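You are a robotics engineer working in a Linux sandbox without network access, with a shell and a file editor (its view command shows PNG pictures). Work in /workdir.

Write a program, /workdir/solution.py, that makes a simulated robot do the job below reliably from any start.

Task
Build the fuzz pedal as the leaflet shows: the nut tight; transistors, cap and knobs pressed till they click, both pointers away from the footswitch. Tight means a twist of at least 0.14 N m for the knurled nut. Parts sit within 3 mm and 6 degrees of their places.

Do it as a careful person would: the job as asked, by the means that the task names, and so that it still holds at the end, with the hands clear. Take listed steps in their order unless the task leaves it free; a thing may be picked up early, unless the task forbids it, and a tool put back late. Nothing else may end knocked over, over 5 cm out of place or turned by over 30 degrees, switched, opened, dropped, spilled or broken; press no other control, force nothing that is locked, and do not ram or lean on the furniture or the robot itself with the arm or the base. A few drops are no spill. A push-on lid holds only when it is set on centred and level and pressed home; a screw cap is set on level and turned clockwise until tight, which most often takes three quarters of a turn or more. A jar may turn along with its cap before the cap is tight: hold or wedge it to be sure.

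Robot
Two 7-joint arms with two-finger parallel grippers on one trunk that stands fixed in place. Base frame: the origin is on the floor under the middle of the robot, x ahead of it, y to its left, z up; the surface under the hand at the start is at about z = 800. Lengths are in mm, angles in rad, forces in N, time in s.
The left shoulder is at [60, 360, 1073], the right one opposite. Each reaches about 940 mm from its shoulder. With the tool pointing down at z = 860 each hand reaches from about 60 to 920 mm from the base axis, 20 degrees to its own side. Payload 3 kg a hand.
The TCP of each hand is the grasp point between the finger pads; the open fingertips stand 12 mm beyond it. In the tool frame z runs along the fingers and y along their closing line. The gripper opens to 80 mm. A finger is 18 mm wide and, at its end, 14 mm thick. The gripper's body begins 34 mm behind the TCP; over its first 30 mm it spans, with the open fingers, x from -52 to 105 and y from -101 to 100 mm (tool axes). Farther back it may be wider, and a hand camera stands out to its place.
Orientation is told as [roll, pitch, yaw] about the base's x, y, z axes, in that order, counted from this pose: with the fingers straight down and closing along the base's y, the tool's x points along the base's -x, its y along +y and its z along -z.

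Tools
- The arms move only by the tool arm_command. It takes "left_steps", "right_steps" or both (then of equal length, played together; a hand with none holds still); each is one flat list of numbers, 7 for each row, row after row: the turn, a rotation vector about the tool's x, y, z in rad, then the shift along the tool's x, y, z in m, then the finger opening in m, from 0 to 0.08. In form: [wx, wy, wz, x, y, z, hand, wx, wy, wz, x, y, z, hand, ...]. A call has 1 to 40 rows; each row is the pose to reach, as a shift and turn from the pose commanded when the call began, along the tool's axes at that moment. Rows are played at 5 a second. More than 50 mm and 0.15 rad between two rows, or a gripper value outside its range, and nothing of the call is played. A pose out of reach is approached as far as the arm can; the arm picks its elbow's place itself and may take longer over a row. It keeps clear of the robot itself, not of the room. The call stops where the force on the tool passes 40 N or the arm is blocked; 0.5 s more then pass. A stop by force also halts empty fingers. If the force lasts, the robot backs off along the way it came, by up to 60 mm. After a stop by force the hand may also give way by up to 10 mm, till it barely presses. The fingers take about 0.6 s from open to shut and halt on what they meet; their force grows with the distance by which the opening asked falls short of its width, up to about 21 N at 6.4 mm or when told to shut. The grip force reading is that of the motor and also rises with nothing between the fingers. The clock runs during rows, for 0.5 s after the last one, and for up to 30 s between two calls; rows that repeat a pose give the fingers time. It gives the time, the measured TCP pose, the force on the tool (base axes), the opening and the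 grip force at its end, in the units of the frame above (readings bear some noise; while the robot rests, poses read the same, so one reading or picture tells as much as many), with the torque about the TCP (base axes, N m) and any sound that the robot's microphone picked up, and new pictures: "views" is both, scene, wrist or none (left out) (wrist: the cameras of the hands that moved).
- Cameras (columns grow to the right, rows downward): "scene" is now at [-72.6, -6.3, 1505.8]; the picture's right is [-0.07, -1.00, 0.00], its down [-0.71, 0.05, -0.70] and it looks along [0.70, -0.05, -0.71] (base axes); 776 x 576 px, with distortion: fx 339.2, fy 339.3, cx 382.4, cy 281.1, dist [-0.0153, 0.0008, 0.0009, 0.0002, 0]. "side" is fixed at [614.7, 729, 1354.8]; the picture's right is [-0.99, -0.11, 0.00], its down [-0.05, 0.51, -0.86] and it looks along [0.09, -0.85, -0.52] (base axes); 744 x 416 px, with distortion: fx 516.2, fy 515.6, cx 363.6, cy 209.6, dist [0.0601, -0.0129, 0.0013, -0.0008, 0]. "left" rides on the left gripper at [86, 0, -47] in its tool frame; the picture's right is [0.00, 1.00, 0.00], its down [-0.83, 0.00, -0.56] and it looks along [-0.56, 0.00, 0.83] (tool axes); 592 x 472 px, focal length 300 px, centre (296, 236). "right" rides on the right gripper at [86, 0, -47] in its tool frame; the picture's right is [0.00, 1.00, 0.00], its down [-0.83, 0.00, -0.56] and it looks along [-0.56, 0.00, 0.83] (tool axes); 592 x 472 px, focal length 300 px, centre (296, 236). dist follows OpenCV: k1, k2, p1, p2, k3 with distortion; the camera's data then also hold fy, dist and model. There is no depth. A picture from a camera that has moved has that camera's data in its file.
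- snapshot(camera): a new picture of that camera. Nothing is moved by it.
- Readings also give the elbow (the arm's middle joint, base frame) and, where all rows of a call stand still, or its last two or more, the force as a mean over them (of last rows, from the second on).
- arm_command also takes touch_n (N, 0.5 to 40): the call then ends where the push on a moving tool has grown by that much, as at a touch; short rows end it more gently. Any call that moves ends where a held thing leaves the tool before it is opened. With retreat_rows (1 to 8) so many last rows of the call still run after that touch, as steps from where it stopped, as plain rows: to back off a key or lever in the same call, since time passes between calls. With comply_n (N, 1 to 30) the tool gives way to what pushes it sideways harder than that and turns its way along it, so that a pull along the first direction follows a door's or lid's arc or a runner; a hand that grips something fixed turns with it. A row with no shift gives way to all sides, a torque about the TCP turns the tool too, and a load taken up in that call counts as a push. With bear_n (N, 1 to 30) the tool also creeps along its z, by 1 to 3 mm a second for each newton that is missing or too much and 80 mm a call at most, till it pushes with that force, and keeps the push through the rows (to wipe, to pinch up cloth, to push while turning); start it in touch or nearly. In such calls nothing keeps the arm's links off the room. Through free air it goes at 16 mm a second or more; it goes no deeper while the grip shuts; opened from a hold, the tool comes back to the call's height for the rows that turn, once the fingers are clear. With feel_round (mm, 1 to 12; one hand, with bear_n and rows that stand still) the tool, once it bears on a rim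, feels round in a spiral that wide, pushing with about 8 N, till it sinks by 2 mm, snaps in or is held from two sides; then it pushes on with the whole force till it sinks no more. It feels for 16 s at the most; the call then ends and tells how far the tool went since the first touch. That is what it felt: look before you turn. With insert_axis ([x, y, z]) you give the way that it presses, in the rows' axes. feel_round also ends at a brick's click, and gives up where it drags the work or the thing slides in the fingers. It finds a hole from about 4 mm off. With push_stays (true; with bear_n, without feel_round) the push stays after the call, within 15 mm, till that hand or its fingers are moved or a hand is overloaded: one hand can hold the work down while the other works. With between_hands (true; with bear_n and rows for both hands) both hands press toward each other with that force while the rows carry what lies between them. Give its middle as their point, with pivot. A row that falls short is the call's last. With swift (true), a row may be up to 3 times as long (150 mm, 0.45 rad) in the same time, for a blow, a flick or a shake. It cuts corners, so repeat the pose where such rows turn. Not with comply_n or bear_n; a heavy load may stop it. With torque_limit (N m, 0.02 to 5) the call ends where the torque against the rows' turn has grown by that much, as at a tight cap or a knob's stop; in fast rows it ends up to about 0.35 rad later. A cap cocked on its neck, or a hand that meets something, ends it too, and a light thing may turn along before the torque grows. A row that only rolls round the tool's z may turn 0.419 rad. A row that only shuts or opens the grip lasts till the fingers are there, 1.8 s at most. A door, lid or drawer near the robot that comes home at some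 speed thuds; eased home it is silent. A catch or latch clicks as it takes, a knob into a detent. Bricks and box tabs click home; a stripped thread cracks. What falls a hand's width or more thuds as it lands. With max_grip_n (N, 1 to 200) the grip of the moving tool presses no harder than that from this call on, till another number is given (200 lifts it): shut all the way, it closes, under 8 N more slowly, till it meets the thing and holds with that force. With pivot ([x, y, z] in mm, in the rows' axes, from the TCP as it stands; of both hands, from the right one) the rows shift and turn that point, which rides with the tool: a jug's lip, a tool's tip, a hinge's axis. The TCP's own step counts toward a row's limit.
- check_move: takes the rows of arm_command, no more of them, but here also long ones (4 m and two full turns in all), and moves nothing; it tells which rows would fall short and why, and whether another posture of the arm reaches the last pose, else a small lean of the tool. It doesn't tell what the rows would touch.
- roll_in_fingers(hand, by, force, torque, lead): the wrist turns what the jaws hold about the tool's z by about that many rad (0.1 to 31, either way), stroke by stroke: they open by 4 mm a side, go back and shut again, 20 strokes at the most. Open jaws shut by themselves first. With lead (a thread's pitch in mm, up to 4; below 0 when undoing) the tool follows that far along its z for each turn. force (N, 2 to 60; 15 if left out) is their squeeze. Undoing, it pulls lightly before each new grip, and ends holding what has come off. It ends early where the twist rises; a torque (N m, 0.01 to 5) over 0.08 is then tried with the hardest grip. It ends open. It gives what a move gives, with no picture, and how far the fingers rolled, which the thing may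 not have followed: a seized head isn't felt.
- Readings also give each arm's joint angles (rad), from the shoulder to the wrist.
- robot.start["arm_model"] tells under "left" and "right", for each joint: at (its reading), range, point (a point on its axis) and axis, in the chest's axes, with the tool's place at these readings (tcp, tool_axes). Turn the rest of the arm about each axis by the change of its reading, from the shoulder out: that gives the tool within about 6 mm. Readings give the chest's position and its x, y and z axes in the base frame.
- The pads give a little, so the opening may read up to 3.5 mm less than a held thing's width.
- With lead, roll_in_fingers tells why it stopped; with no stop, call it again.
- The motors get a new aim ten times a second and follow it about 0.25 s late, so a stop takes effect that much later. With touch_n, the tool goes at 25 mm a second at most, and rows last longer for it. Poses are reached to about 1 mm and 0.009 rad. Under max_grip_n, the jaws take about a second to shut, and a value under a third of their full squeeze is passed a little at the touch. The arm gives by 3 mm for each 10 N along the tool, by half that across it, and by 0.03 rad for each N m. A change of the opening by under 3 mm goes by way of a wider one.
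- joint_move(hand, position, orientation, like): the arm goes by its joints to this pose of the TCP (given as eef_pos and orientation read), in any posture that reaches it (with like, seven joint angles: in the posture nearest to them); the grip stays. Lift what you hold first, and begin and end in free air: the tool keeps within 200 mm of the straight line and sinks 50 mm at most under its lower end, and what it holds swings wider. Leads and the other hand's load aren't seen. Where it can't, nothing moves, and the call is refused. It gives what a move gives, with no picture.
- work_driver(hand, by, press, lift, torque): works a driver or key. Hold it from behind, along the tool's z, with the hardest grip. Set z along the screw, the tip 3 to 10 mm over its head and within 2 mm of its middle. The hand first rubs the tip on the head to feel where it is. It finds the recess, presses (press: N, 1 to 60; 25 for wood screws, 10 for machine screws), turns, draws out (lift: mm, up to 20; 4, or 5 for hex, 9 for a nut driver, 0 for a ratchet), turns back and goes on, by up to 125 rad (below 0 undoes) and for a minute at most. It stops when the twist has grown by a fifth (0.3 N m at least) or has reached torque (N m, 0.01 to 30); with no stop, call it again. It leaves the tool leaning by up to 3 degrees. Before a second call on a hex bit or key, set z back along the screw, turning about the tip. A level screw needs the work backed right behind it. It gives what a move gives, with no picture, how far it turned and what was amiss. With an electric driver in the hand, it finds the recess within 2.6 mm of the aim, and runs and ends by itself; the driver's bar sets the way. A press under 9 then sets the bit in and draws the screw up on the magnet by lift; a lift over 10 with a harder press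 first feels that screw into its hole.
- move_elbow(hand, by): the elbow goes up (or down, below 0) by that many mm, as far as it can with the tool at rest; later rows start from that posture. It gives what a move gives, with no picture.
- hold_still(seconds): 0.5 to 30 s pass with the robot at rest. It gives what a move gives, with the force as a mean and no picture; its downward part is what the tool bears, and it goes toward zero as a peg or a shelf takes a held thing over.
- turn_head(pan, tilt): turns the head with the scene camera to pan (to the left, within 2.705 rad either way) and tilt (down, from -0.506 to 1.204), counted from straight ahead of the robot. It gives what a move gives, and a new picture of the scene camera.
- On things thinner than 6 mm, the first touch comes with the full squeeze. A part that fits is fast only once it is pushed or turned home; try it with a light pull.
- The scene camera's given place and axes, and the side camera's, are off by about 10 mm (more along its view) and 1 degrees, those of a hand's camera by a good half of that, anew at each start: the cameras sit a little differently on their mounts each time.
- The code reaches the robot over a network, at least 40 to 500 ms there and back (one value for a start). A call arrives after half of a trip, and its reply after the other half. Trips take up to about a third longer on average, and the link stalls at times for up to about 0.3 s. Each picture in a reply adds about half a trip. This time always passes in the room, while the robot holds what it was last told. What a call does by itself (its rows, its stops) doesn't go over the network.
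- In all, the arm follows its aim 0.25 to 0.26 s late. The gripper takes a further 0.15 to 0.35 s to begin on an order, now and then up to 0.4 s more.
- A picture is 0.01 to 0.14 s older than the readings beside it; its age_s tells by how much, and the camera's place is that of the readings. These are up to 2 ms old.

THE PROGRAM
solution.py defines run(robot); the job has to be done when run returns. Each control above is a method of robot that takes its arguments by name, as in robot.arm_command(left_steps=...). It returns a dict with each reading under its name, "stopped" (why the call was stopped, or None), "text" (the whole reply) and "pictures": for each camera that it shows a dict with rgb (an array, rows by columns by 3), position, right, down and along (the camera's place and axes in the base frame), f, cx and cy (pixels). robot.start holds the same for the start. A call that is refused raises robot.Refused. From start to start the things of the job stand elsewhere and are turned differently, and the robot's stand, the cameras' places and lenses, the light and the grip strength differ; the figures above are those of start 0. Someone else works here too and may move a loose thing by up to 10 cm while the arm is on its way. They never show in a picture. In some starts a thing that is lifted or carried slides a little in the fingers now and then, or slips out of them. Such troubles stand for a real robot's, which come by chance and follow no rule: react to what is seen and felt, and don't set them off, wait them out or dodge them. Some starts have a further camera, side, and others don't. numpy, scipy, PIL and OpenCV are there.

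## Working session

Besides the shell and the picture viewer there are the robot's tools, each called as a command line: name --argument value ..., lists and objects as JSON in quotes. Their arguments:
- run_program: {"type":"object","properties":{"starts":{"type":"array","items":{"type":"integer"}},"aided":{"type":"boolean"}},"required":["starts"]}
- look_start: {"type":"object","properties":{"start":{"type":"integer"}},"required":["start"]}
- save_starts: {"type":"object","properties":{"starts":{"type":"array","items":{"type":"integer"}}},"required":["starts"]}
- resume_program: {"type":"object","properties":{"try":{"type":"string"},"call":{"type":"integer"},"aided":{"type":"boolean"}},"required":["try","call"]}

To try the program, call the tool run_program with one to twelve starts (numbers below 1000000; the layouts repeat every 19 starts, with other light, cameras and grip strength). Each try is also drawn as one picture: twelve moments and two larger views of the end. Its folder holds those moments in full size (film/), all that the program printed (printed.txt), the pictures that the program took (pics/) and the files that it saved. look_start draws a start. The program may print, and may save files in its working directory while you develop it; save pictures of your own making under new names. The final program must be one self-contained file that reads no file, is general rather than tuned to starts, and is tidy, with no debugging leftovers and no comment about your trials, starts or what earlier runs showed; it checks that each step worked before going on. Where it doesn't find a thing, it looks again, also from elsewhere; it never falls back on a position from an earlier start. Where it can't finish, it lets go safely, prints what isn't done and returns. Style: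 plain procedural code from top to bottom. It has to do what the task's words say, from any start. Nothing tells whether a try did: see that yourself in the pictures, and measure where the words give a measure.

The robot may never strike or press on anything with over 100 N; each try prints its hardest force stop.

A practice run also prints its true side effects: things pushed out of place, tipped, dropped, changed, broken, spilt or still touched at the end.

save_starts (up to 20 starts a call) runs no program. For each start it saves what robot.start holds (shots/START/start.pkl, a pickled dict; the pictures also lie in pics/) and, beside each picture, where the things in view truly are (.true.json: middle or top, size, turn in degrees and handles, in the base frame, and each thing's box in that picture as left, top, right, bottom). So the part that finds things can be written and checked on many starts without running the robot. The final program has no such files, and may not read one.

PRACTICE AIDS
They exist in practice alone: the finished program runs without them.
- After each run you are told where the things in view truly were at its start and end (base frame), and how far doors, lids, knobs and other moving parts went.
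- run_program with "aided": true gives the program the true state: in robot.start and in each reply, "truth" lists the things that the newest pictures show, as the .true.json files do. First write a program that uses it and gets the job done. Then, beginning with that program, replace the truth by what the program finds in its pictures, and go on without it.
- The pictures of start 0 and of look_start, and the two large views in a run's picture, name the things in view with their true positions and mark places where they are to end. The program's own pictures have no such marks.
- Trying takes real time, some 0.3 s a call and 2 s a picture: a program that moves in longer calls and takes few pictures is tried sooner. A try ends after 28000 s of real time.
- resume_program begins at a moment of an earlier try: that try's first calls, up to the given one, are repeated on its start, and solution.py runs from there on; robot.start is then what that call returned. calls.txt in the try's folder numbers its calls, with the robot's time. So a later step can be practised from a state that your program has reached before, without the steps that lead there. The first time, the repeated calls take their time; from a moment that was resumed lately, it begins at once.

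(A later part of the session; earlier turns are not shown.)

```bash
cd /workdir; cat src/50_fit.py src/60_find.py
```

```text
# ---------------------------------------------------------------- fitting shapes to pictures

FINGER = shape([block('black', (-9.5, 9.5), (-0.3, 15.5), (-5, TIP + 0.5)), block('black', (-11, 11), (6, 28), (-60, -4.5))], 50)
SLIDING = (99, 99, 0.01, 1e-4, 1e-4, 9)
MAT_TINT = np.array([4.14, -0.21, 0.05])
# Against the mat: log brightness and its spread, the two ends of a range of (log r/g, log b/g), and its width.
COLOURS = {'teal': (0, 0.35, (0, 0), (0.05, 0), 0.055), 'wood': (0.5, 0.6, (0.38, -0.32), (0.56, -0.56), 0.06),
           'steel': (0.5, 0.7, (0.2, -0.04), (0.3, -0.18), 0.05), 'grey': (-0.25, 0.45, (0.21, -0.05), (0.3, -0.17), 0.05),
           'black': (-0.8, 0.55, (0.22, -0.03), (0.35, -0.25), 0.08), 'cream': (0.9, 0.5, (0.24, -0.17), (0.32, -0.33), 0.04),
           'blue': (0, 0.7, (0, 0.25), (-0.55, 0.55), 0.12), 'green': (0.2, 0.45, (0, -0.28), (-0.7, -0.68), 0.08),
           'orange': (0.4, 0.55, (0.68, -0.6), (0.88, -1.35), 0.08), 'brass': (0.2, 0.7, (0.4, -0.62), (0.58, -1.15), 0.07),
           'yellow': (0.9, 0.35, (0.33, -0.55), (0.42, -1.7), 0.06)}


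def sample(image, pixels):
    pixels = np.asarray(pixels, np.float32)
    flat = pixels.reshape(len(pixels), -1, 2)
    return cv2.remap(image, flat, None, cv2.INTER_LINEAR, borderMode=cv2.BORDER_REPLICATE).reshape(pixels.shape[:-1] + (-1,))


def tones(rgb):
    red, green, blue = np.moveaxis(np.log(rgb.astype(np.float32) + 6), -1, 0)
    return np.stack([green, red - green, blue - green], -1)


def likeness(rgb, hand, colour):
    """How surely each pixel has this colour and not that of the wood or the mat, from 0 to 1."""
    tone = tones(rgb) - state['tint'][hand].astype(np.float32)
    fits = {}
    for name in {colour, 'wood', 'teal'}:
        level, spread, first, last, breadth = COLOURS[name]
        span, chroma = np.float32(np.subtract(last, first)), tone[..., 1:] - np.float32(first)
        off = chroma - np.clip(chroma @ span / (span @ span), 0, 1)[..., None] * span
        fits[name] = np.exp(-0.5 * (((tone[..., 0] - level) / spread) ** 2 + (off[..., 0] ** 2 + off[..., 1] ** 2) / breadth ** 2))
    return fits[colour] / (sum(fits.values()) + 0.04)


def in_sight(view, points, name):
    """Which points lie in the picture with neither a finger nor another part in front of them."""
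    eye, pixels = camera(view)[:3, 3], project(view, points)
    shown = ((pixels > 3) & (pixels < np.array(view['rgb'].shape[1::-1]) - 4)).all(1)
    screens = [(shape_of(other), pose) for other, pose in state['parts'].items() if other != name]
    rays = unit(points - eye)
    for model, pose in screens + [(FINGER, pose) for pose in view['fingers']]:
        middle = pose[:3, :3] @ model['middle'] + pose[:3, 3] - eye
        behind = shown & (middle @ middle - (rays @ middle) ** 2 < model['size'] @ model['size'] / 4)
        if behind.any():
            shown[behind] = first_hit(model, pose, [eye], points[behind] + 0.6 * UP) == 1
    return shown


def outline(model, eye):
    """The model's edges as an eye in its own frame sees them: points, directions and lengths."""
    point, piece, first, second = np.swapaxes(model['edges'], 0, 1)
    ray = eye - point
    faces = (np.einsum('ij,ij->i', first, ray) > 0) * 1 + (np.einsum('ij,ij->i', second, ray) > 0)
    keep = np.flatnonzero((faces == 1) | ((faces == 2) & (np.einsum('ij,ij->i', first, second) < 0.5)))
    keep = keep[first_hit(model, np.eye(4), [eye], point[keep]) == 1]
    along = np.sum(piece[keep] * unit(ray[keep]), 1)
    lengths = np.sqrt(np.maximum(np.sum(piece[keep] ** 2, 1) - along ** 2, 0))
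    return point[keep], piece[keep], lengths * np.where(faces[keep] == 1, 1, 0.7)


def surface(model, eye):
    """The model's surface as an eye in its own frame sees it: points, colours and areas."""
    point, normal = np.swapaxes(model['skin'], 0, 1)
    facing = np.einsum('ij,ij->i', normal, unit(eye - point))
    keep = np.flatnonzero(facing > 0.15)
    keep = keep[first_hit(model, np.eye(4), [eye], point[keep]) == 1]
    return point[keep], model['colours'][keep], facing[keep] * 2 * model['spacing'] ** 2


def eye_in(pose, view):
    return pose[:3, :3].T @ (camera(view)[:3, 3] - pose[:3, 3])


def shown_edges(view, name, pose):
    points, pieces, lengths = outline(shape_of(name), eye_in(pose, view))
    shown = in_sight(view, apply(pose, points), name)
    return points[shown], pieces[shown], lengths[shown]


def nearest_edges(view, pose, points, pieces, reach):
    """For each edge piece: its normal in the picture, how far along it the best edge lies, and how clear that is (0 to 1)."""
    pixels = project(view, apply(pose, points))
    along = unit(project(view, apply(pose, points + 0.1 * pieces)) - pixels)
    normals = along[:, ::-1] * [1, -1]
    count = int(np.ceil(4 * reach)) + 3
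    steps = 0.5 * np.arange(-count, count + 1)
    spots = pixels[:, None, None] + steps[:, None, None] * normals[:, None, None] + along[:, None, None] * [[-1], [0], [1]]
    profile = sample(view['rgb'], spots).mean(2)
    slope = np.linalg.norm(profile[:, 3:] - profile[:, :-3], axis=2)
    before, middle, after = slope[:, :-2], slope[:, 1:-1], slope[:, 2:]
    steps = steps[2:-3] + 0.25 + np.clip(0.25 * (after - before) / np.maximum(2 * middle - before - after, 1e-3), -0.25, 0.25)
    clearness = middle / (middle + 6 + 0.15 * profile.mean((1, 2))[:, None]) * (middle >= np.maximum(before, after))
    best = np.arange(len(steps)), np.argmax(clearness ** 2 * np.exp(-0.5 * (steps / reach) ** 2), 1)
    return normals, steps[best], clearness[best]


def refine(name, start, views, reaches=(2.5, 1.5, 1, 0.7), spreads=(99,) * 6, axes=np.eye(4)):
    """Moves the part's model till its edges lie on those of the pictures.

    The six spreads (shifts and turns along the given axes) hold it near its starting pose."""
    pose, frame = start, axes.copy()
    for reach in reaches:
        edges = [shown_edges(view, name, pose) for view in views]
        for _ in range(2):
            frame[:3, 3] = middle_of(name, pose)
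            back = np.r_[(middle_of(name, start) - frame[:3, 3]) @ frame[:3, :3], turn_of(start @ inverse(pose)) @ frame[:3, :3]]
            rows, errors = [np.diag([0.3] * 3 + [3.0] * 3), np.diag(np.divide(1, spreads))], [np.zeros(6), back / spreads]
            for view, (points, pieces, lengths) in zip(views, edges):
                if len(points) > 4:
                    normals, distances, clearness = nearest_edges(view, pose, points, pieces, reach)
                    placed = apply(pose, points)
                    nudged = project(view, placed + 0.1 * frame[:3, :3].T[:, None]) - project(view, placed)
                    pulls = 10 * np.sum(nudged * normals, 2).T
                    weights = np.sqrt(lengths) * clearness / (1 + (distances / reach) ** 2)
                    rows.append(np.c_[pulls, np.cross(apply(inverse(frame), placed), pulls)] * weights[:, None])
                    errors.append(distances * weights)
            step = np.linalg.lstsq(np.vstack(rows), np.concatenate(errors), rcond=None)[0]
            pose = frame @ pose_of(step[:3], step[3:]) @ inverse(frame) @ pose
    return pose


def agreement(name, pose, views):
    """How well the pictures bear out the part at this pose: the share of its edges that they show,
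    the share of its surface that has the right colour, and the weight of all this evidence."""
    model = shape_of(name)
    edges, areas = np.array([0, 5.0]), {colour: np.array([0, 1.0]) for colour in set(model['colours'])}
    for view in views:
        points, pieces, lengths = shown_edges(view, name, pose)
        if len(points) > 4:
            _, distances, clearness = nearest_edges(view, pose, points, pieces, 0.8)
            edges += [np.minimum(2 * clearness, 1) * np.exp(-0.5 * (distances / 0.7) ** 2) @ lengths, lengths.sum()]
        points, colours, patches = surface(model, eye_in(pose, view))
        shown = in_sight(view, apply(pose, points), name)
        for colour in set(colours[shown]):
            these = shown & (colours == colour)
            found = likeness(sample(view['rgb'], project(view, apply(pose, points[these]))), view['hand'], colour)
            areas[colour] += [found @ patches[these], patches[these].sum()]
    area = sum(areas.values())
    return edges[0] / edges[1], area[0] / area[1], edges @ [1, -0.45] + area @ [1, -0.3] / (2 * model['spacing'])


# ---------------------------------------------------------------- finding the parts

LYING = 1.665


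def ground_under(points):
    local = np.abs(apply(inverse(state['parts']['mat']), points))
    return np.where((local[..., 0] < 100) & (local[..., 1] < 260), MAT_Z, TABLE_Z)


def colour_spots(name, views, centre, extent, count, taken=()):
    """The places (and turns) round the centre where the pictures show a lone patch of the part's colour and size,
    outside the parts that are named as taken."""
    model = shape_of(name)
    commonest = max(sorted(set(model['colours'])), key=list(model['colours']).count)
    colours = {'mat': ['teal'], 'battery': ['black', 'yellow', 'cream']}.get(name, [commonest])
    length, breadth, height = model['size']
    step = float(np.clip(min(length, breadth) / 12, 1.5, 5))
    grid = np.stack(np.meshgrid(*[np.arange(-half, half, step) for half in extent], [0.0], indexing='ij'), -1)[:, :, 0] + centre
    lift = {'mat': 0, 'base': 8, 'board': 10, 'cover': 30}.get(name, 0.6 * height)
    grid[..., 2] = MAT_Z if name == 'mat' else ndimage.median_filter(state['support'][cells(grid)], int(16 / step)) + lift
    total, seen = np.zeros((2,) + grid.shape[:2], np.float32)
    for view in views:
        pixels = project(view, grid)
        free = (sample(open_pixels(view), pixels)[..., 0] > 250) * (250 / np.linalg.norm(grid - camera(view)[:3, 3], axis=2)) ** 3
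        total += free * np.max([likeness(sample(view['rgb'], pixels), view['hand'], colour) for colour in colours], 0)
        seen += free
    yaws = np.arange(0, np.pi, np.pi / 24) if max(length, breadth) > 30 else np.zeros(1)
    half = int((np.hypot(length, breadth) / 2 + 10) / step)
    offsets = np.stack(np.meshgrid(*[np.arange(-half, half + 1) * step] * 2, [0.0], indexing='ij'), -1)[:, :, 0]
    scores = []
    for yaw in yaws:
        local = np.abs(apply(spin(-yaw), offsets))
        if len(yaws) > 1:
            outside, sectors = np.maximum(local[..., 0] - length / 2, local[..., 1] - breadth / 2), [True]
        else:
            outside = np.linalg.norm(local, axis=2) - breadth / 2
            sectors = [np.cos(heading(offsets) - angle) ** 2 > 0.75 for angle in np.arange(6) * np.pi / 6]
        inside, rings = outside < 0, [(outside > 3) & (outside < 10) & sector for sector in sectors]
        scores.append(np.min([cv2.filter2D(total / (seen + 0.3), -1, np.float32(inside / inside.sum() - ring / ring.sum()))
                              for ring in rings], 0))
    best = np.max(scores, 0) * (state['clutter'][cells(grid)] < TALL_Z)
    for other in taken:
        local = np.abs(apply(inverse(state['parts'][other]), grid) - shape_of(other)['middle'])[..., :2]
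        best[(local < shape_of(other)['size'][:2] / 2 + 2).all(2)] = 0
    spots = []
    while len(spots) < count and best.max() > 0.06:
        at = np.unravel_index(np.argmax(best), best.shape)
        spots.append(pose_of(grid[at]) @ spin(yaws[np.argmax(np.array(scores)[:, at[0], at[1]])]))
        best[np.linalg.norm(grid - grid[at], axis=2) < max(0.8 * breadth, 14)] = 0
    return spots


def find_mat(views):
    """Finds the work board by its blue-green mat, and takes that colour as each camera's reference."""
    for spot in colour_spots('mat', views, np.array([700.0, 0, 0]), (350, 600), 1):
        pose = spot @ spin(np.pi * (spot[0, 0] < 0))
        pose = refine('mat', pose, views, (8, 5, 3, 2, 1), SLIDING)
        points = apply(pose, box_points((-80, 80), (-240, 240), (0, 0), 12))
        for hand in HANDS:
            colours = np.vstack([sample(view['rgb'], project(view, points))[in_sight(view, points, 'mat')]
                                 for view in views if view['hand'] == hand])
            state['tint'][hand] = np.median(tones(colours[likeness(colours, hand, 'teal') > 0.3]), 0)
        state['parts']['mat'] = pose


def edge_and_colour_maps(view, name, centre, radius, blur):
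    """A patch of the picture as maps of edge direction and of each of the part's colours; blank where it is hidden."""
    eye = camera(view)
    distance = np.linalg.norm(centre - eye[:3, 3])
    aim = unit(centre - eye[:3, 3])
    across = unit(np.cross(eye[:3, 1], aim))
    axes = np.array([across, np.cross(aim, across)])
    steps = np.arange(-radius, radius, 0.6 * blur)
    points = centre + steps[None, :, None] * axes[0] + steps[:, None, None] * axes[1]
    softened = cv2.GaussianBlur(view['rgb'], (0, 0), max(0.3 * blur * view['lens'][0, 0] / distance, 0.3))
    rgb = sample(softened, project(view, points)).astype(np.float32)
    coarse = points[::3, ::3] - eye[:3, 3]
    coarse = eye[:3, 3] + coarse * np.minimum((centre[2] - eye[2, 3]) / coarse[..., 2:], 1)
    shown = cv2.resize(np.float32(in_sight(view, coarse.reshape(-1, 3), name)).reshape(coarse.shape[:2]), rgb.shape[:2])
    dx, dy = cv2.Sobel(rgb, -1, 1, 0, scale=0.25), cv2.Sobel(rgb, -1, 0, 1, scale=0.25)
    strength = (dx * dx + dy * dy).sum(2) + (4 + 0.12 * rgb.mean(2)) ** 2
    maps = {'edge': np.dstack([(dy * dy - dx * dx).sum(2) / strength, -2 * (dx * dy).sum(2) / strength])}
    maps.update({colour: likeness(rgb, view['hand'], colour)[..., None] - 0.3 for colour in set(shape_of(name)['colours'])})
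    maps = {key: cv2.GaussianBlur(np.float32(image * shown[..., None]), (0, 0), 1.0) for key, image in maps.items()}

    def pixels(places):
        rays = places - eye[:3, 3]
        return np.float32((rays @ axes.T * distance / (rays @ aim)[:, None] + radius) / (0.6 * blur))
    return maps, pixels


def search(name, poses, shifts, views, blur):
    """The poses, each moved by the shift that suits the pictures best, the best first."""
    model = shape_of(name)
    centre = middle_of(name, poses).mean(0) + shifts.mean(0)
    radius = np.linalg.norm(model['size']) / 2 + np.linalg.norm(shifts - shifts.mean(0), axis=1).max() + 6
    scores = np.zeros((len(poses), len(shifts)))
    for view in views:
        maps, pixels = edge_and_colour_maps(view, name, centre, radius, blur)
        moves = (pixels(centre + shifts) - pixels(centre[None]))[:, None]
        for score, pose in zip(scores, poses):
            points, pieces, lengths = outline(model, eye_in(pose, view))
            spots = pixels(apply(pose, points))
            angles = 2 * heading(pixels(apply(pose, points + pieces)) - spots)
            weights = np.float32(np.c_[np.cos(angles), np.sin(angles)] * lengths[:, None])
            score += sample(maps['edge'], spots + moves).reshape(len(shifts), -1) @ weights.ravel()
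            points, colours, areas = surface(model, eye_in(pose, view))
            for colour in set(colours):
                these = colours == colour
                found = sample(maps[colour], pixels(apply(pose, points[these])) + moves)[..., 0]
                score += found @ areas[these] / (2 * model['spacing'])
    return (pose_of(shifts[scores.argmax(1)]) @ poses)[np.argsort(-scores.max(1))]


def resting_turns(name, yaw):
    """The ways in which the part may lie."""
    around = np.arange(24) * np.pi / 12
    if name in ('base', 'board', 'cover', 'battery'):
        yaws = around if name == 'battery' else yaw + np.add.outer([0, np.pi], [-0.14, -0.07, 0, 0.07, 0.14]).ravel()
        tilts = ((0, 0), (0.35, 0), (-0.35, 0), (0, 0.35), (0, -0.35), (np.pi / 2, 0), (-np.pi / 2, 0), (np.pi, 0))
        return (spin(yaws)[:, None] @ pose_of(turn=np.c_[tilts, [0] * 8][:1 if name == 'base' else 8])).reshape(-1, 4, 4)
    tilts = pitch(np.array([0.4, 0.75, np.pi / 2] if name == 'nut' else [0.4, 0.75, 1.65, 2.5]))
    tilted = (spin(around)[:, None] @ tilts).reshape(-1, 4, 4)
    return np.concatenate([spin(around if 'knob' in name else around[:1]), tilted] + [DOWN[None]] * (name != 'nut'))


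def grid_of(xs, ys, zs):
    return np.array(list(itertools.product(xs, ys, zs)), float)


def rested(name, pose, tilt, views):
    """The fit of a part that stands level or lies at this tilt: on the ground, if it is near it."""
    model = shape_of(name)
    axis = np.cross(UP, pose[:3, 2])
    turn = pose_of(turn=unit(axis) * (tilt - tilt_of(pose))) @ pose_of(turn=turn_of(pose))
    pose = pose_of(middle_of(name, pose)) @ turn @ pose_of(-model['middle'])
    gap = apply(pose, model['corners'])[:, 2].min() - state['support'][cells(middle_of(name, pose))]
    if abs(gap) < 2:
        return refine(name, raised(pose, -gap), views, spreads=SLIDING)
    return refine(name, pose, views, spreads=(99, 99, 99, 1e-4, 1e-4, 9))


def sunk(name, pose):
    """Whether the part would lie mostly within what is known to be under it."""
    skin = apply(pose, shape_of(name)['skin'][:, 0])
    return np.median(state['support'][cells(skin)]) > skin[:, 2].mean()


def best_fit(name, poses, views, guesses):
    """Fits the guesses, the first few poses that differ from each other, and the first of each tilt.

    Returns the best fit and its agreement with the pictures."""
    axes = slice(2, 3) if shape_of(name)['size'].max() < 30 else slice(0, 3)
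    fits, tilts = [], []
    while len(poses):
        fits.append(refine(name, poses[0], views, (4, 2.5, 1.5, 1, 0.7)))
        tilts.append(tilt_of(poses[0]))
        poses = poses[np.abs(poses - poses[0])[:, :3, axes].max((1, 2)) > 0.28]
        if len(fits) >= 3:
            poses = poses[np.abs(np.subtract.outer(tilt_of(poses), tilts)).min(1) > 0.5]
    fits += [refine(name, pose, views, (4, 2.5, 1.5, 1, 0.7)) for pose in guesses]
    marks = [(0, 0, -np.inf) if sunk(name, pose) else agreement(name, pose, views) for pose in fits]
    pose, mark = max(zip(fits, marks), key=lambda fit: fit[1][2])
    for tilt in (0, LYING) if 'transistor' in name else (0,):
        if abs(tilt_of(pose) - tilt) < 0.2:
            resting = rested(name, pose, tilt, views)
            resting_mark = agreement(name, resting, views)
            if resting_mark[0] > mark[0] - 0.1:
                return resting, resting_mark
    return pose, mark


def fit_at(name, spot, views, *guesses):
    """The part's pose near a spot on the bench or at a guessed pose, and how well the pictures bear it out."""
    model = shape_of(name)
    centre = spot[:3, 3]
    blur = float(np.clip(model['size'].max() / 15, 1.2, 2.5))
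    poses = resting_turns(name, heading(spot[:3, 0])) @ pose_of(-model['middle'])
    grounds = np.sort(state['support'][cells(centre + ring_points(model['size'].max() / 2, 0, 12))])[:-2]
    lowest = apply(poses, model['corners'])[..., 2].min(1)
    poses = pose_of(np.c_[np.tile(centre[:2], (len(poses), 1)), grounds.min() - lowest]) @ poses
    offsets = np.arange(-5, 6) * blur
    lifts = np.arange(0, np.ptp(grounds) + (10 if name in ('board', 'battery') else 4), 2.9)
    return best_fit(name, search(name, poses, grid_of(offsets, offsets, lifts), views[::2], blur), views, guesses)


def true_to_pointer(pose, views):
    """A knob's pose, turned so that the line on its top runs as the pictures show it."""
    turns = np.arange(-0.4, 0.4, 0.005)
    strip = grid_of(np.linspace(-3.2, 3.2, 17), np.linspace(-2.2, 2.2, 23), [0])
    points = apply(pose @ pose_of((5.2, 0, 16.8)) @ spin(turns), strip)
    sharpness = 0
    for view in views:
        profiles = sample(view['rgb'].astype(np.float32), project(view, points)).reshape(len(turns), 17, 23, 3).mean(1)
        sharpness += np.sum(np.diff(profiles, axis=1) ** 2, (1, 2))
    return pose @ spin(turns[np.argmax(ndimage.gaussian_filter1d(sharpness, 6))])


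def best_views(name, centre, views, count=5):
    """The nearest pictures that show the place freely."""
    points = centre + ring_points(shape_of(name)['size'].max() / 2.5, 0, 8)
    costs = [np.linalg.norm(camera(view)[:3, 3] - centre) / (in_sight(view, points, name).mean() ** 2 + 0.01) for view in views]
    return [views[i] for i in np.argsort(costs)[:count]]
```

```bash
cd /workdir; cat src/65_track.py src/70_grasp.py
```

```text
# ---------------------------------------------------------------- keeping track of the parts

# In the leaflet's order: what each part sits on, its pose there, how much higher it rests before it is
# pressed or screwed home, and the height above that from which it has to be well centred.
SEATS = {'board': ('base', pose_of((BOARD_X, 0, 14.1)), 0, 9),
         'transistor 1': ('board', pose_of((SOCKET_X, PAIR_Y[0], 3)), 5, 2.5),
         'transistor 2': ('board', pose_of((SOCKET_X, PAIR_Y[1], 3)), 5, 2.5),
         'battery': ('base', pose_of((CRADLE_X, -0.3, 7.9)) @ spin(np.pi / 2), 0, 7),
         'cover': ('base', pose_of((0, 0, 7.9)), 0, 14),
         'nut': ('base', pose_of((SWITCH_X, 0, 42)), 6, 6),
         'cap': ('base', pose_of((SWITCH_X, 0, 60)), 1, 8),
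         'cream knob': ('board', pose_of((POT_X, PAIR_Y[0], 29.9)), 1, 10),
         'blue knob': ('board', pose_of((POT_X, PAIR_Y[1], 29.9)), 1, 10)}
TRANSISTORS = ('transistor 1', 'transistor 2')
PRESSED_ON = ('cap', 'cream knob', 'blue knob')
ANY_TURN = TRANSISTORS + ('nut', 'cap')
SEARCH_ORDER = ('base', 'cover', 'board', 'blue knob', 'cream knob', 'nut', 'cap', 'battery') + TRANSISTORS
STATIONS = ((-30, -130, 0), (130, -130, 0), (130, 170, 0), (-30, 170, 0))
PLAY = (0.3, 0.3, 0.05, 0.003, 0.003, 0.01)


def seat_of(name):
    """Where the part rests when it is set on, before any pressing or screwing."""
    host, pose, loose, _ = SEATS[name]
    return state['parts'][host] @ raised(pose, loose)


def find(name, views, around=None):
    """Searches these pictures for a part, on the whole bench or round one place, and there on the pedal too.

    Places where a close look has failed count less."""
    state['parts'].pop(name, None)
    update_heights()
    others = [other for other in state['parts'] if other != 'mat']
    if around is None:
        spots = colour_spots(name, views, apply(state['parts']['mat'], [(50, 0, 0)])[0], (220, 420), 12, others)
    else:
        spots = colour_spots(name, views, around, (150, 150), 8, [other for other in others if shape_of(other)['size'].max() < 30])
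    best, found = 0.45, None
    for spot in spots:
        pose, marks = fit_at(name, spot, best_views(name, spot[:3, 3], views))
        place = middle_of(name, pose)
        doubts = sum(shape is shape_of(name) and np.linalg.norm(doubted - place) < 14 for shape, doubted in state['doubts'])
        score = min(marks[0], 0.35 + marks[1]) - 0.1 * doubts
        log('   spot', name, place.round(), int(np.degrees(tilt_of(pose))), np.round(marks, 2))  #DBG
        if score > best and all(np.linalg.norm(middle_of(other) - place) > 8 for other in others):
            best, found = score, pose
        if best > 0.68:
            break
    if found is not None:
        state['parts'][name] = found
    return found is not None


def survey(robot, earlier=()):
    """Looks over the whole bench and finds all parts that aren't fitted yet. Returns the pictures.

    Earlier pairs of the same scene serve to calibrate the cameras and to complete the map."""
    pairs = list(earlier)
    for station in apply(state['parts']['mat'], STATIONS):
        pairs += look(robot, station + state['random'].uniform(-30, 30, 3) * [1, 1, 0] * (not earlier), 235)
    views = sum(pairs, [])
    if earlier:
        calibrate(views)
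        for view in views:
            view.pop('layer', None)
    wanted = [name for name in SEARCH_ORDER if name not in state['fitted'] or name not in state['parts']]
    for name in wanted:
        state['parts'].pop(name, None)
    for name in wanted:
        find(name, views)
    if earlier:
        state['clutter'][:] = 0
    note_clutter(pairs)
    log('survey', [(name[:4], *middle_of(name).round().astype(int), int(np.degrees(tilt_of(state['parts'][name])))) if name in state['parts'] else name for name in wanted])  #DBG
    dump('survey', pairs=pairs)  #DBG
    return views


def look_closely(robot, name):
    """Measures the pose of a loose part. Tells whether it is where it was thought to be."""
    known, centre = state['parts'][name], middle_of(name)
    pairs = look(robot, centre, 115 + 0.35 * shape_of(name)['size'].max(), name)
    views = sum(pairs, [])
    pose, marks = known, (0, 0)
    update_heights(without=name)
    for _ in range(2 * (len(pairs) == 2)):
        start = middle_of(name, pose)
        pose, marks = fit_at(name, pose_of(start) @ spin(heading(pose[:3, 0])), views, pose)
        if np.linalg.norm(middle_of(name, pose) - start) < 3:
            break
    log(' locate', name, middle_of(name, pose).round(1), 'tilt', int(np.degrees(tilt_of(pose))), 'yaw', round(np.degrees(heading(pose[:3, 0])), 1), np.round(marks, 2), 'off', (middle_of(name, pose) - centre).round(1), truth(name))  #DBG
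    dump('locate', name=name, pairs=pairs, pose=pose)  #DBG
    if marks[0] < 0.5 or marks[1] < 0.25:
        state['doubts'].append((shape_of(name), centre))
        return False
    state['parts'][name] = pose
    note_clutter(pairs, centre)
    return True


def locate(robot, name):
    """Finds a loose part: where it was, else round the place where it was last seen, else anywhere on the bench."""
    if name in state['parts']:
        if look_closely(robot, name):
            return True
        lose(name)
    for around in [state['last seen'][name]] * (name in state['last seen']) + [None]:
        views = survey(robot) if around is None else sum(look(robot, np.r_[around[:2], MAT_Z], 235), [])
        dump('search', name=name, views=views, pose=pose_of(around)) if around is not None else 0  #DBG
        for _ in range(3):
            if (name in state['parts'] or find(name, views, around)) and look_closely(robot, name):
                return True
            if state['parts'].pop(name, None) is None:
                break
    return False


def sits(name):
    """Whether the part's measured pose is that of its seat."""
    offset = inverse(seat_of(name)) @ state['parts'][name]
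    turn = tilt_of(offset) / 2 if name in ANY_TURN else np.linalg.norm(turn_of(offset))
    return np.linalg.norm(offset[:2, 3]) < (1.5 if name in TRANSISTORS else 2.5) and offset[2, 3] < 2.5 and turn < 0.09


def is_home(name):
    """Whether the part has gone down most of the way that it is to be pressed or screwed."""
    return (inverse(seat_of(name)) @ state['parts'][name])[2, 3] < 2.3 - SEATS[name][2]


def measure_fitted(name, views):
    """Renews the pose of a part on the pedal. Tells whether it sits in its place, as far as these pictures can show."""
    known, model = state['parts'][name], shape_of(name)
    if not any(in_sight(view, apply(known, model['corners']), name).mean() > 0.25 for view in views):
        return True
    fits = [refine(name, raised(known, -drop), views, (4, 2.5, 1.5, 1, 0.7)) for drop in {0, SEATS[name][2]}]
    pose, marks = max(((pose, agreement(name, pose, views)) for pose in fits), key=lambda fit: fit[1][2])
    state['parts'][name] = pose
    offset = inverse(seat_of(name)) @ pose
    log(' inspect', name, offset[:3, 3].round(1), np.degrees(turn_of(offset)).round(1), np.round(marks, 2), sits(name), truth(name))  #DBG
    if marks[0] < 0.45 or not sits(name):
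        return False
    if not SEATS[name][2]:
        state['parts'][name] = seat_of(name) @ pose_of(offset[:3, 3] * [1, 1, 0], turn_of(offset) * UP)
    return True


def inspect(robot, *names):
    """Renews the pedal's pose from a close look. The named parts, and those that lie loose in the open pedal,
    count as fitted only if they sit in their places."""
    parts, fitted = state['parts'], state['fitted']
    views = sum(look(robot, np.mean([middle_of(name) for name in ('base',) + names[:1]], 0), 150, *names[:1]), [])
    anchor = 'cover' if 'cover' in fitted else 'base'
    pose = refine(anchor, parts[anchor], views, (9, 6, 4, 2.5, 1.5, 1, 0.7), (99, 99, 99, 1e-4, 1e-4, 9))
    shift = raised(pose, parts[anchor][2, 3] - pose[2, 3]) @ inverse(parts[anchor])
    log(' assembly', np.round(agreement(anchor, pose, views)[0], 2), (pose[:3, 3] - parts[anchor][:3, 3]).round(1), (shift @ parts['base'])[:3, 3].round(1), round(np.degrees(heading((shift @ parts['base'])[:3, 0])), 1), truth('base'))  #DBG
    parts.update({name: shift @ parts[name] for name in fitted})
    if anchor == 'cover':
        parts.update({name: refine(name, parts[name], views, spreads=PLAY) for name in ('base', 'board')})
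    for name in SEATS:
        if name in names or (name in fitted and 'cover' not in fitted + list(names)):
            if name in fitted:
                fitted.remove(name)
            if measure_fitted(name, views):
                fitted.append(name)
    dump('inspect', name=(names or ('base',))[0], views=views, pose=parts[(names or ('base',))[0]])  #DBG
    update_heights()


# ---------------------------------------------------------------- planning grasps

IMPOSSIBLE = 50.0
RELEASE = 7.5


def patch(xs, zs):
    return grid_of(np.linspace(*xs, 2 + int(np.ptp(xs))), [0], np.linspace(*zs, 2 + int(2 * np.ptp(zs))))


def grip(uses, span, sides, xs, zs, avoid=((0, 0), (99, 99)), frame=np.eye(4)):
    """A way to hold a part: the pads close along the frame's y, from one of so many sides, on the patch xs by zs,
    and keep off the patch to avoid."""
    middle = [np.mean(xs), 0, np.mean(zs)]
    return {'uses': uses, 'span': span, 'sides': sides, 'frame': frame @ pose_of(middle),
            'patch': patch(xs, zs) - middle, 'avoid': patch(*avoid) - middle}


def end_grip(height, radius):
    return grip(['rest'], height, 2, (-radius, radius), (-radius, radius), frame=pose_of((0, 0, height / 2), (np.pi / 2, 0, 0)))


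BOTH_USES = ['seat', 'rest']
GRIPS = {'board': [grip(BOTH_USES, 48.2, 2, (-6, 6), (-1.5, 2.5)), grip(BOTH_USES, 34.9, 2, (POT_X - 3, POT_X + 3), (15, 36))],
         'cover': [grip(BOTH_USES, 58.2, 2, (-7, 7), (17, 32))],
         'battery': [grip(BOTH_USES, 48.3, 2, (-7.5, 7.5), (4, 9), frame=pose_of((0.35, 0, 0)) @ spin(np.pi / 2)),
                     grip(['rest'], 25.6, 2, (-7.5, 7.5), (3, 13))],
         'transistor': [grip(BOTH_USES, 9.2, 720, (0, 0), (8, 16), ((-3.5, 3.5), (5.6, 6.4))),
                        grip(['pass'], 4.2, 720, (0, 0), (1, 3.5), ((-30, 30), (5.6, 7))), end_grip(16, 1.5)],
         'nut': [grip(BOTH_USES, 21.5, 720, (0, 0), (1.5, 9)), end_grip(9.6, 7)],
         'cap': [grip(BOTH_USES, 22, 720, (0, 0), (1.5, 9)), end_grip(12.7, 5)],
         'knob': [grip(BOTH_USES, 19.8, 720, (0, 0), (5, 16), ((-6, 6), (0, 3))), end_grip(16.8, 6)]}
# Side, lean, shift across and along the pads, clearance, two slips of alignment, turn on the seat.
GRASP_BOUNDS = ((-0.1, 1.1), (-np.pi, np.pi), (-8, 8), (0, 14), (5, 14), (-1, 1), (-1, 1), (-3.5, 3.5))


def grips_of(name):
    return next(grips for kind, grips in GRIPS.items() if kind in name)


def lean_of(poses):
    return angle_between(poses[..., :3, 2], -UP)


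def backed(pose, distance):
    """The pose drawn back upward, square to the closing line, so that the pads slide past what is between them."""
    closing = pose[:3, 1]
    return pose_of(distance * unit(UP - closing * closing[2])) @ pose


def minimise(cost, bounds, effort=12):
    """Improves many random points by trial steps, keeping ever fewer of them. Returns the best as a row, and its cost."""
    random, (low, high) = state['random'], np.transpose(bounds)
    points = random.uniform(low, high, (40 * effort ** 2, len(low)))
    costs = np.concatenate([cost(batch) for batch in np.split(points, effort)])
    for keep in np.geomspace(10 * effort, 1, effort + 2).round().astype(int):
        order = np.argsort(costs)[:keep]
        size = (20 * effort // keep, keep, len(low))
        steps = random.normal(size=size) * 0.1 ** random.uniform(0.7, 2.3, size[:2] + (1,)) * (random.random(size) < 0.5)
        trials = np.clip(points[order] + steps * (high - low), low, high)
        family, marks = np.vstack([points[None, order], trials]), np.vstack([costs[order], cost(np.vstack(trials)).reshape(-1, keep)])
        points, costs = family[marks.argmin(0), np.arange(keep)], marks.min(0)
    return points, costs[0]


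def limit(excess):
    return np.where(excess > 0, IMPOSSIBLE + excess, 0)


def pose_costs(hand, poses, shut, opened):
    """How ill each pose suits a hand whose fingers move between two openings."""
    angles, beyond = solve_joints(hand, poses)
    fingers = np.minimum(*(room_under(apply(poses, finger_points(opening))) for opening in (shut, opened)))
    body = room_under(apply(poses, BODY_POINTS))
    excess = np.maximum([beyond, 1 - fingers[0], 2 - body[0], -arm_room(hand, angles)], 0).sum(0)
    strain = 0.6 * np.maximum(1.1 - angles[:, 3], 0) + 0.3 * np.maximum(np.abs(angles[:, 6] - MIDDLE_ROLL) - 2.2, 0)
    return limit(excess) + strain + 0.05 * np.clip(-fingers[1], 0, 10) + 0.1 * np.clip(-body[1], 0, 15)


def landing_costs(name, placed):
    """How ill a part lands from these poses: a transistor is laid on its side, all else stood upright."""
    return 1.5 * (tilt_of(placed) - LYING * ('transistor' in name)) ** 2


def grasps_of(way, x):
    """For rows of grasp figures: the tool's pose on the part once held and while it closes, the opening, and the hold's cost."""
    side, lean, across, along, clearance = x[:, :5].T
    slips = 0.7 * (x[:, 5:7] - np.clip(x[:, 5:7], -0.5, 0.5))
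    frames = way['frame'] @ spin(2 * np.pi * np.round(side * way['sides']) / way['sides'])
    pads = pitch(lean) @ DOWN @ pose_of(np.c_[-across, 0 * across, -along])

    def depth(points):
        across, _, along = np.moveaxis(apply(inverse(pads), points), -1, 0)
        return np.min([9 - np.abs(across), along + 4.5, TIP - along], 0)
    share = np.clip(depth(way['patch']) - 0.5, 0, 1).mean(1)
    slip = np.abs(slips).sum(1)
    costs = (limit(np.maximum(20 * (0.33 - share), depth(way['avoid']).max(1) + 1)) + 1.5 * (1 - share) ** 2 + 0.3 * (1 - share)
             + 0.03 * np.abs(across) + 0.01 * np.abs(along - 5) + 0.04 * (14 - clearance) + 6 * slip)
    closing = frames @ pose_of(turn=np.c_[slips[:, 0], 0 * slip, slips[:, 1]]) @ pads
    return frames @ pads, closing, way['span'] + clearance + 20 * slip, costs


def holding_costs(name, use, loads):
    """How ill each pose in the hand suits the use, wherever the part is to go."""
    skin = shape_of(name)['skin'][:, 0]
    skin = apply(loads, skin[::len(skin) // 100 + 1])
    costs = limit((-skin[..., 2] - 30 - 0.2 * np.abs(skin[..., 0])).max(1))
    lean = np.arctan2(loads[:, 0, 2], -loads[:, 2, 2])
    if use == 'seat':
        return costs + limit(30 * (np.abs(lean) - 0.7)) + 2 * lean ** 2 + ('knob' in name) * 5 * np.maximum(-lean - 0.1, 0)
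    if use == 'pass':
        return costs + limit(30 * (np.abs(np.abs(lean) - 1.8) - 0.4)) + 2
    leans = np.linspace(-0.44, 0.8, 12)[:, None]
    return costs + 5 + (landing_costs(name, pitch(leans) @ DOWN @ loads) + 0.3 * leans ** 2).min(0)


def seating_poses(name, loads, turns):
    return seat_of(name) @ spin(turns * (name in ANY_TURN)) @ inverse(loads)


def grasp_costs(hand, name, way, use, x):
    pose = state['parts'][name]
    grasps, closing, opening, costs = grasps_of(way, x)
    picks = pose @ closing
    costs += 1.2 * lean_of(picks) ** 2 + 6 * (use == 'seat' and tilt_of(pose) > 0.2 and 'transistor' not in name)
    costs += limit(30 * np.maximum(lean_of(picks) - 1, np.abs(picks[:, 2, 1]) - 0.4))
    live = costs < IMPOSSIBLE
    if live.any():
        costs[live] += holding_costs(name, use, inverse(grasps[live]))
    live = costs < IMPOSSIBLE
    if live.any():
        costs[live] += pose_costs(hand, picks[live], way['span'], opening[live])
    if live.any() and use == 'seat':
        costs[live] += pose_costs(hand, seating_poses(name, inverse(grasps[live]), x[live, 7]), way['span'], way['span'] + RELEASE)
    return costs + 10 * IMPOSSIBLE * ~live


def plan_grasp(name, uses=('seat', 'pass', 'rest')):
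    """The best way to take the part: to seat it, else to pass it to the other hand, else to set it down better."""
    update_heights(without=name)
    best = {'cost': IMPOSSIBLE}
    for (use, least), way, hand in itertools.product((('seat', 0), ('pass', 2.2), ('rest', 5.1)), grips_of(name), HANDS):
        if use in uses and use in way['uses'] and best['cost'] > least and np.linalg.norm(middle_of(name) - shoulder(hand)) < 990:
            x, cost = minimise(lambda x: grasp_costs(hand, name, way, use, x), GRASP_BOUNDS)
            if cost < best['cost']:
                (grasp,), (closing,), (opening,), _ = grasps_of(way, x)
                best = {'cost': cost, 'hand': hand, 'use': use, 'grasp': grasp, 'closing': closing, 'span': way['span'], 'opening': opening}
    update_heights()
    return best if 'hand' in best else None
```

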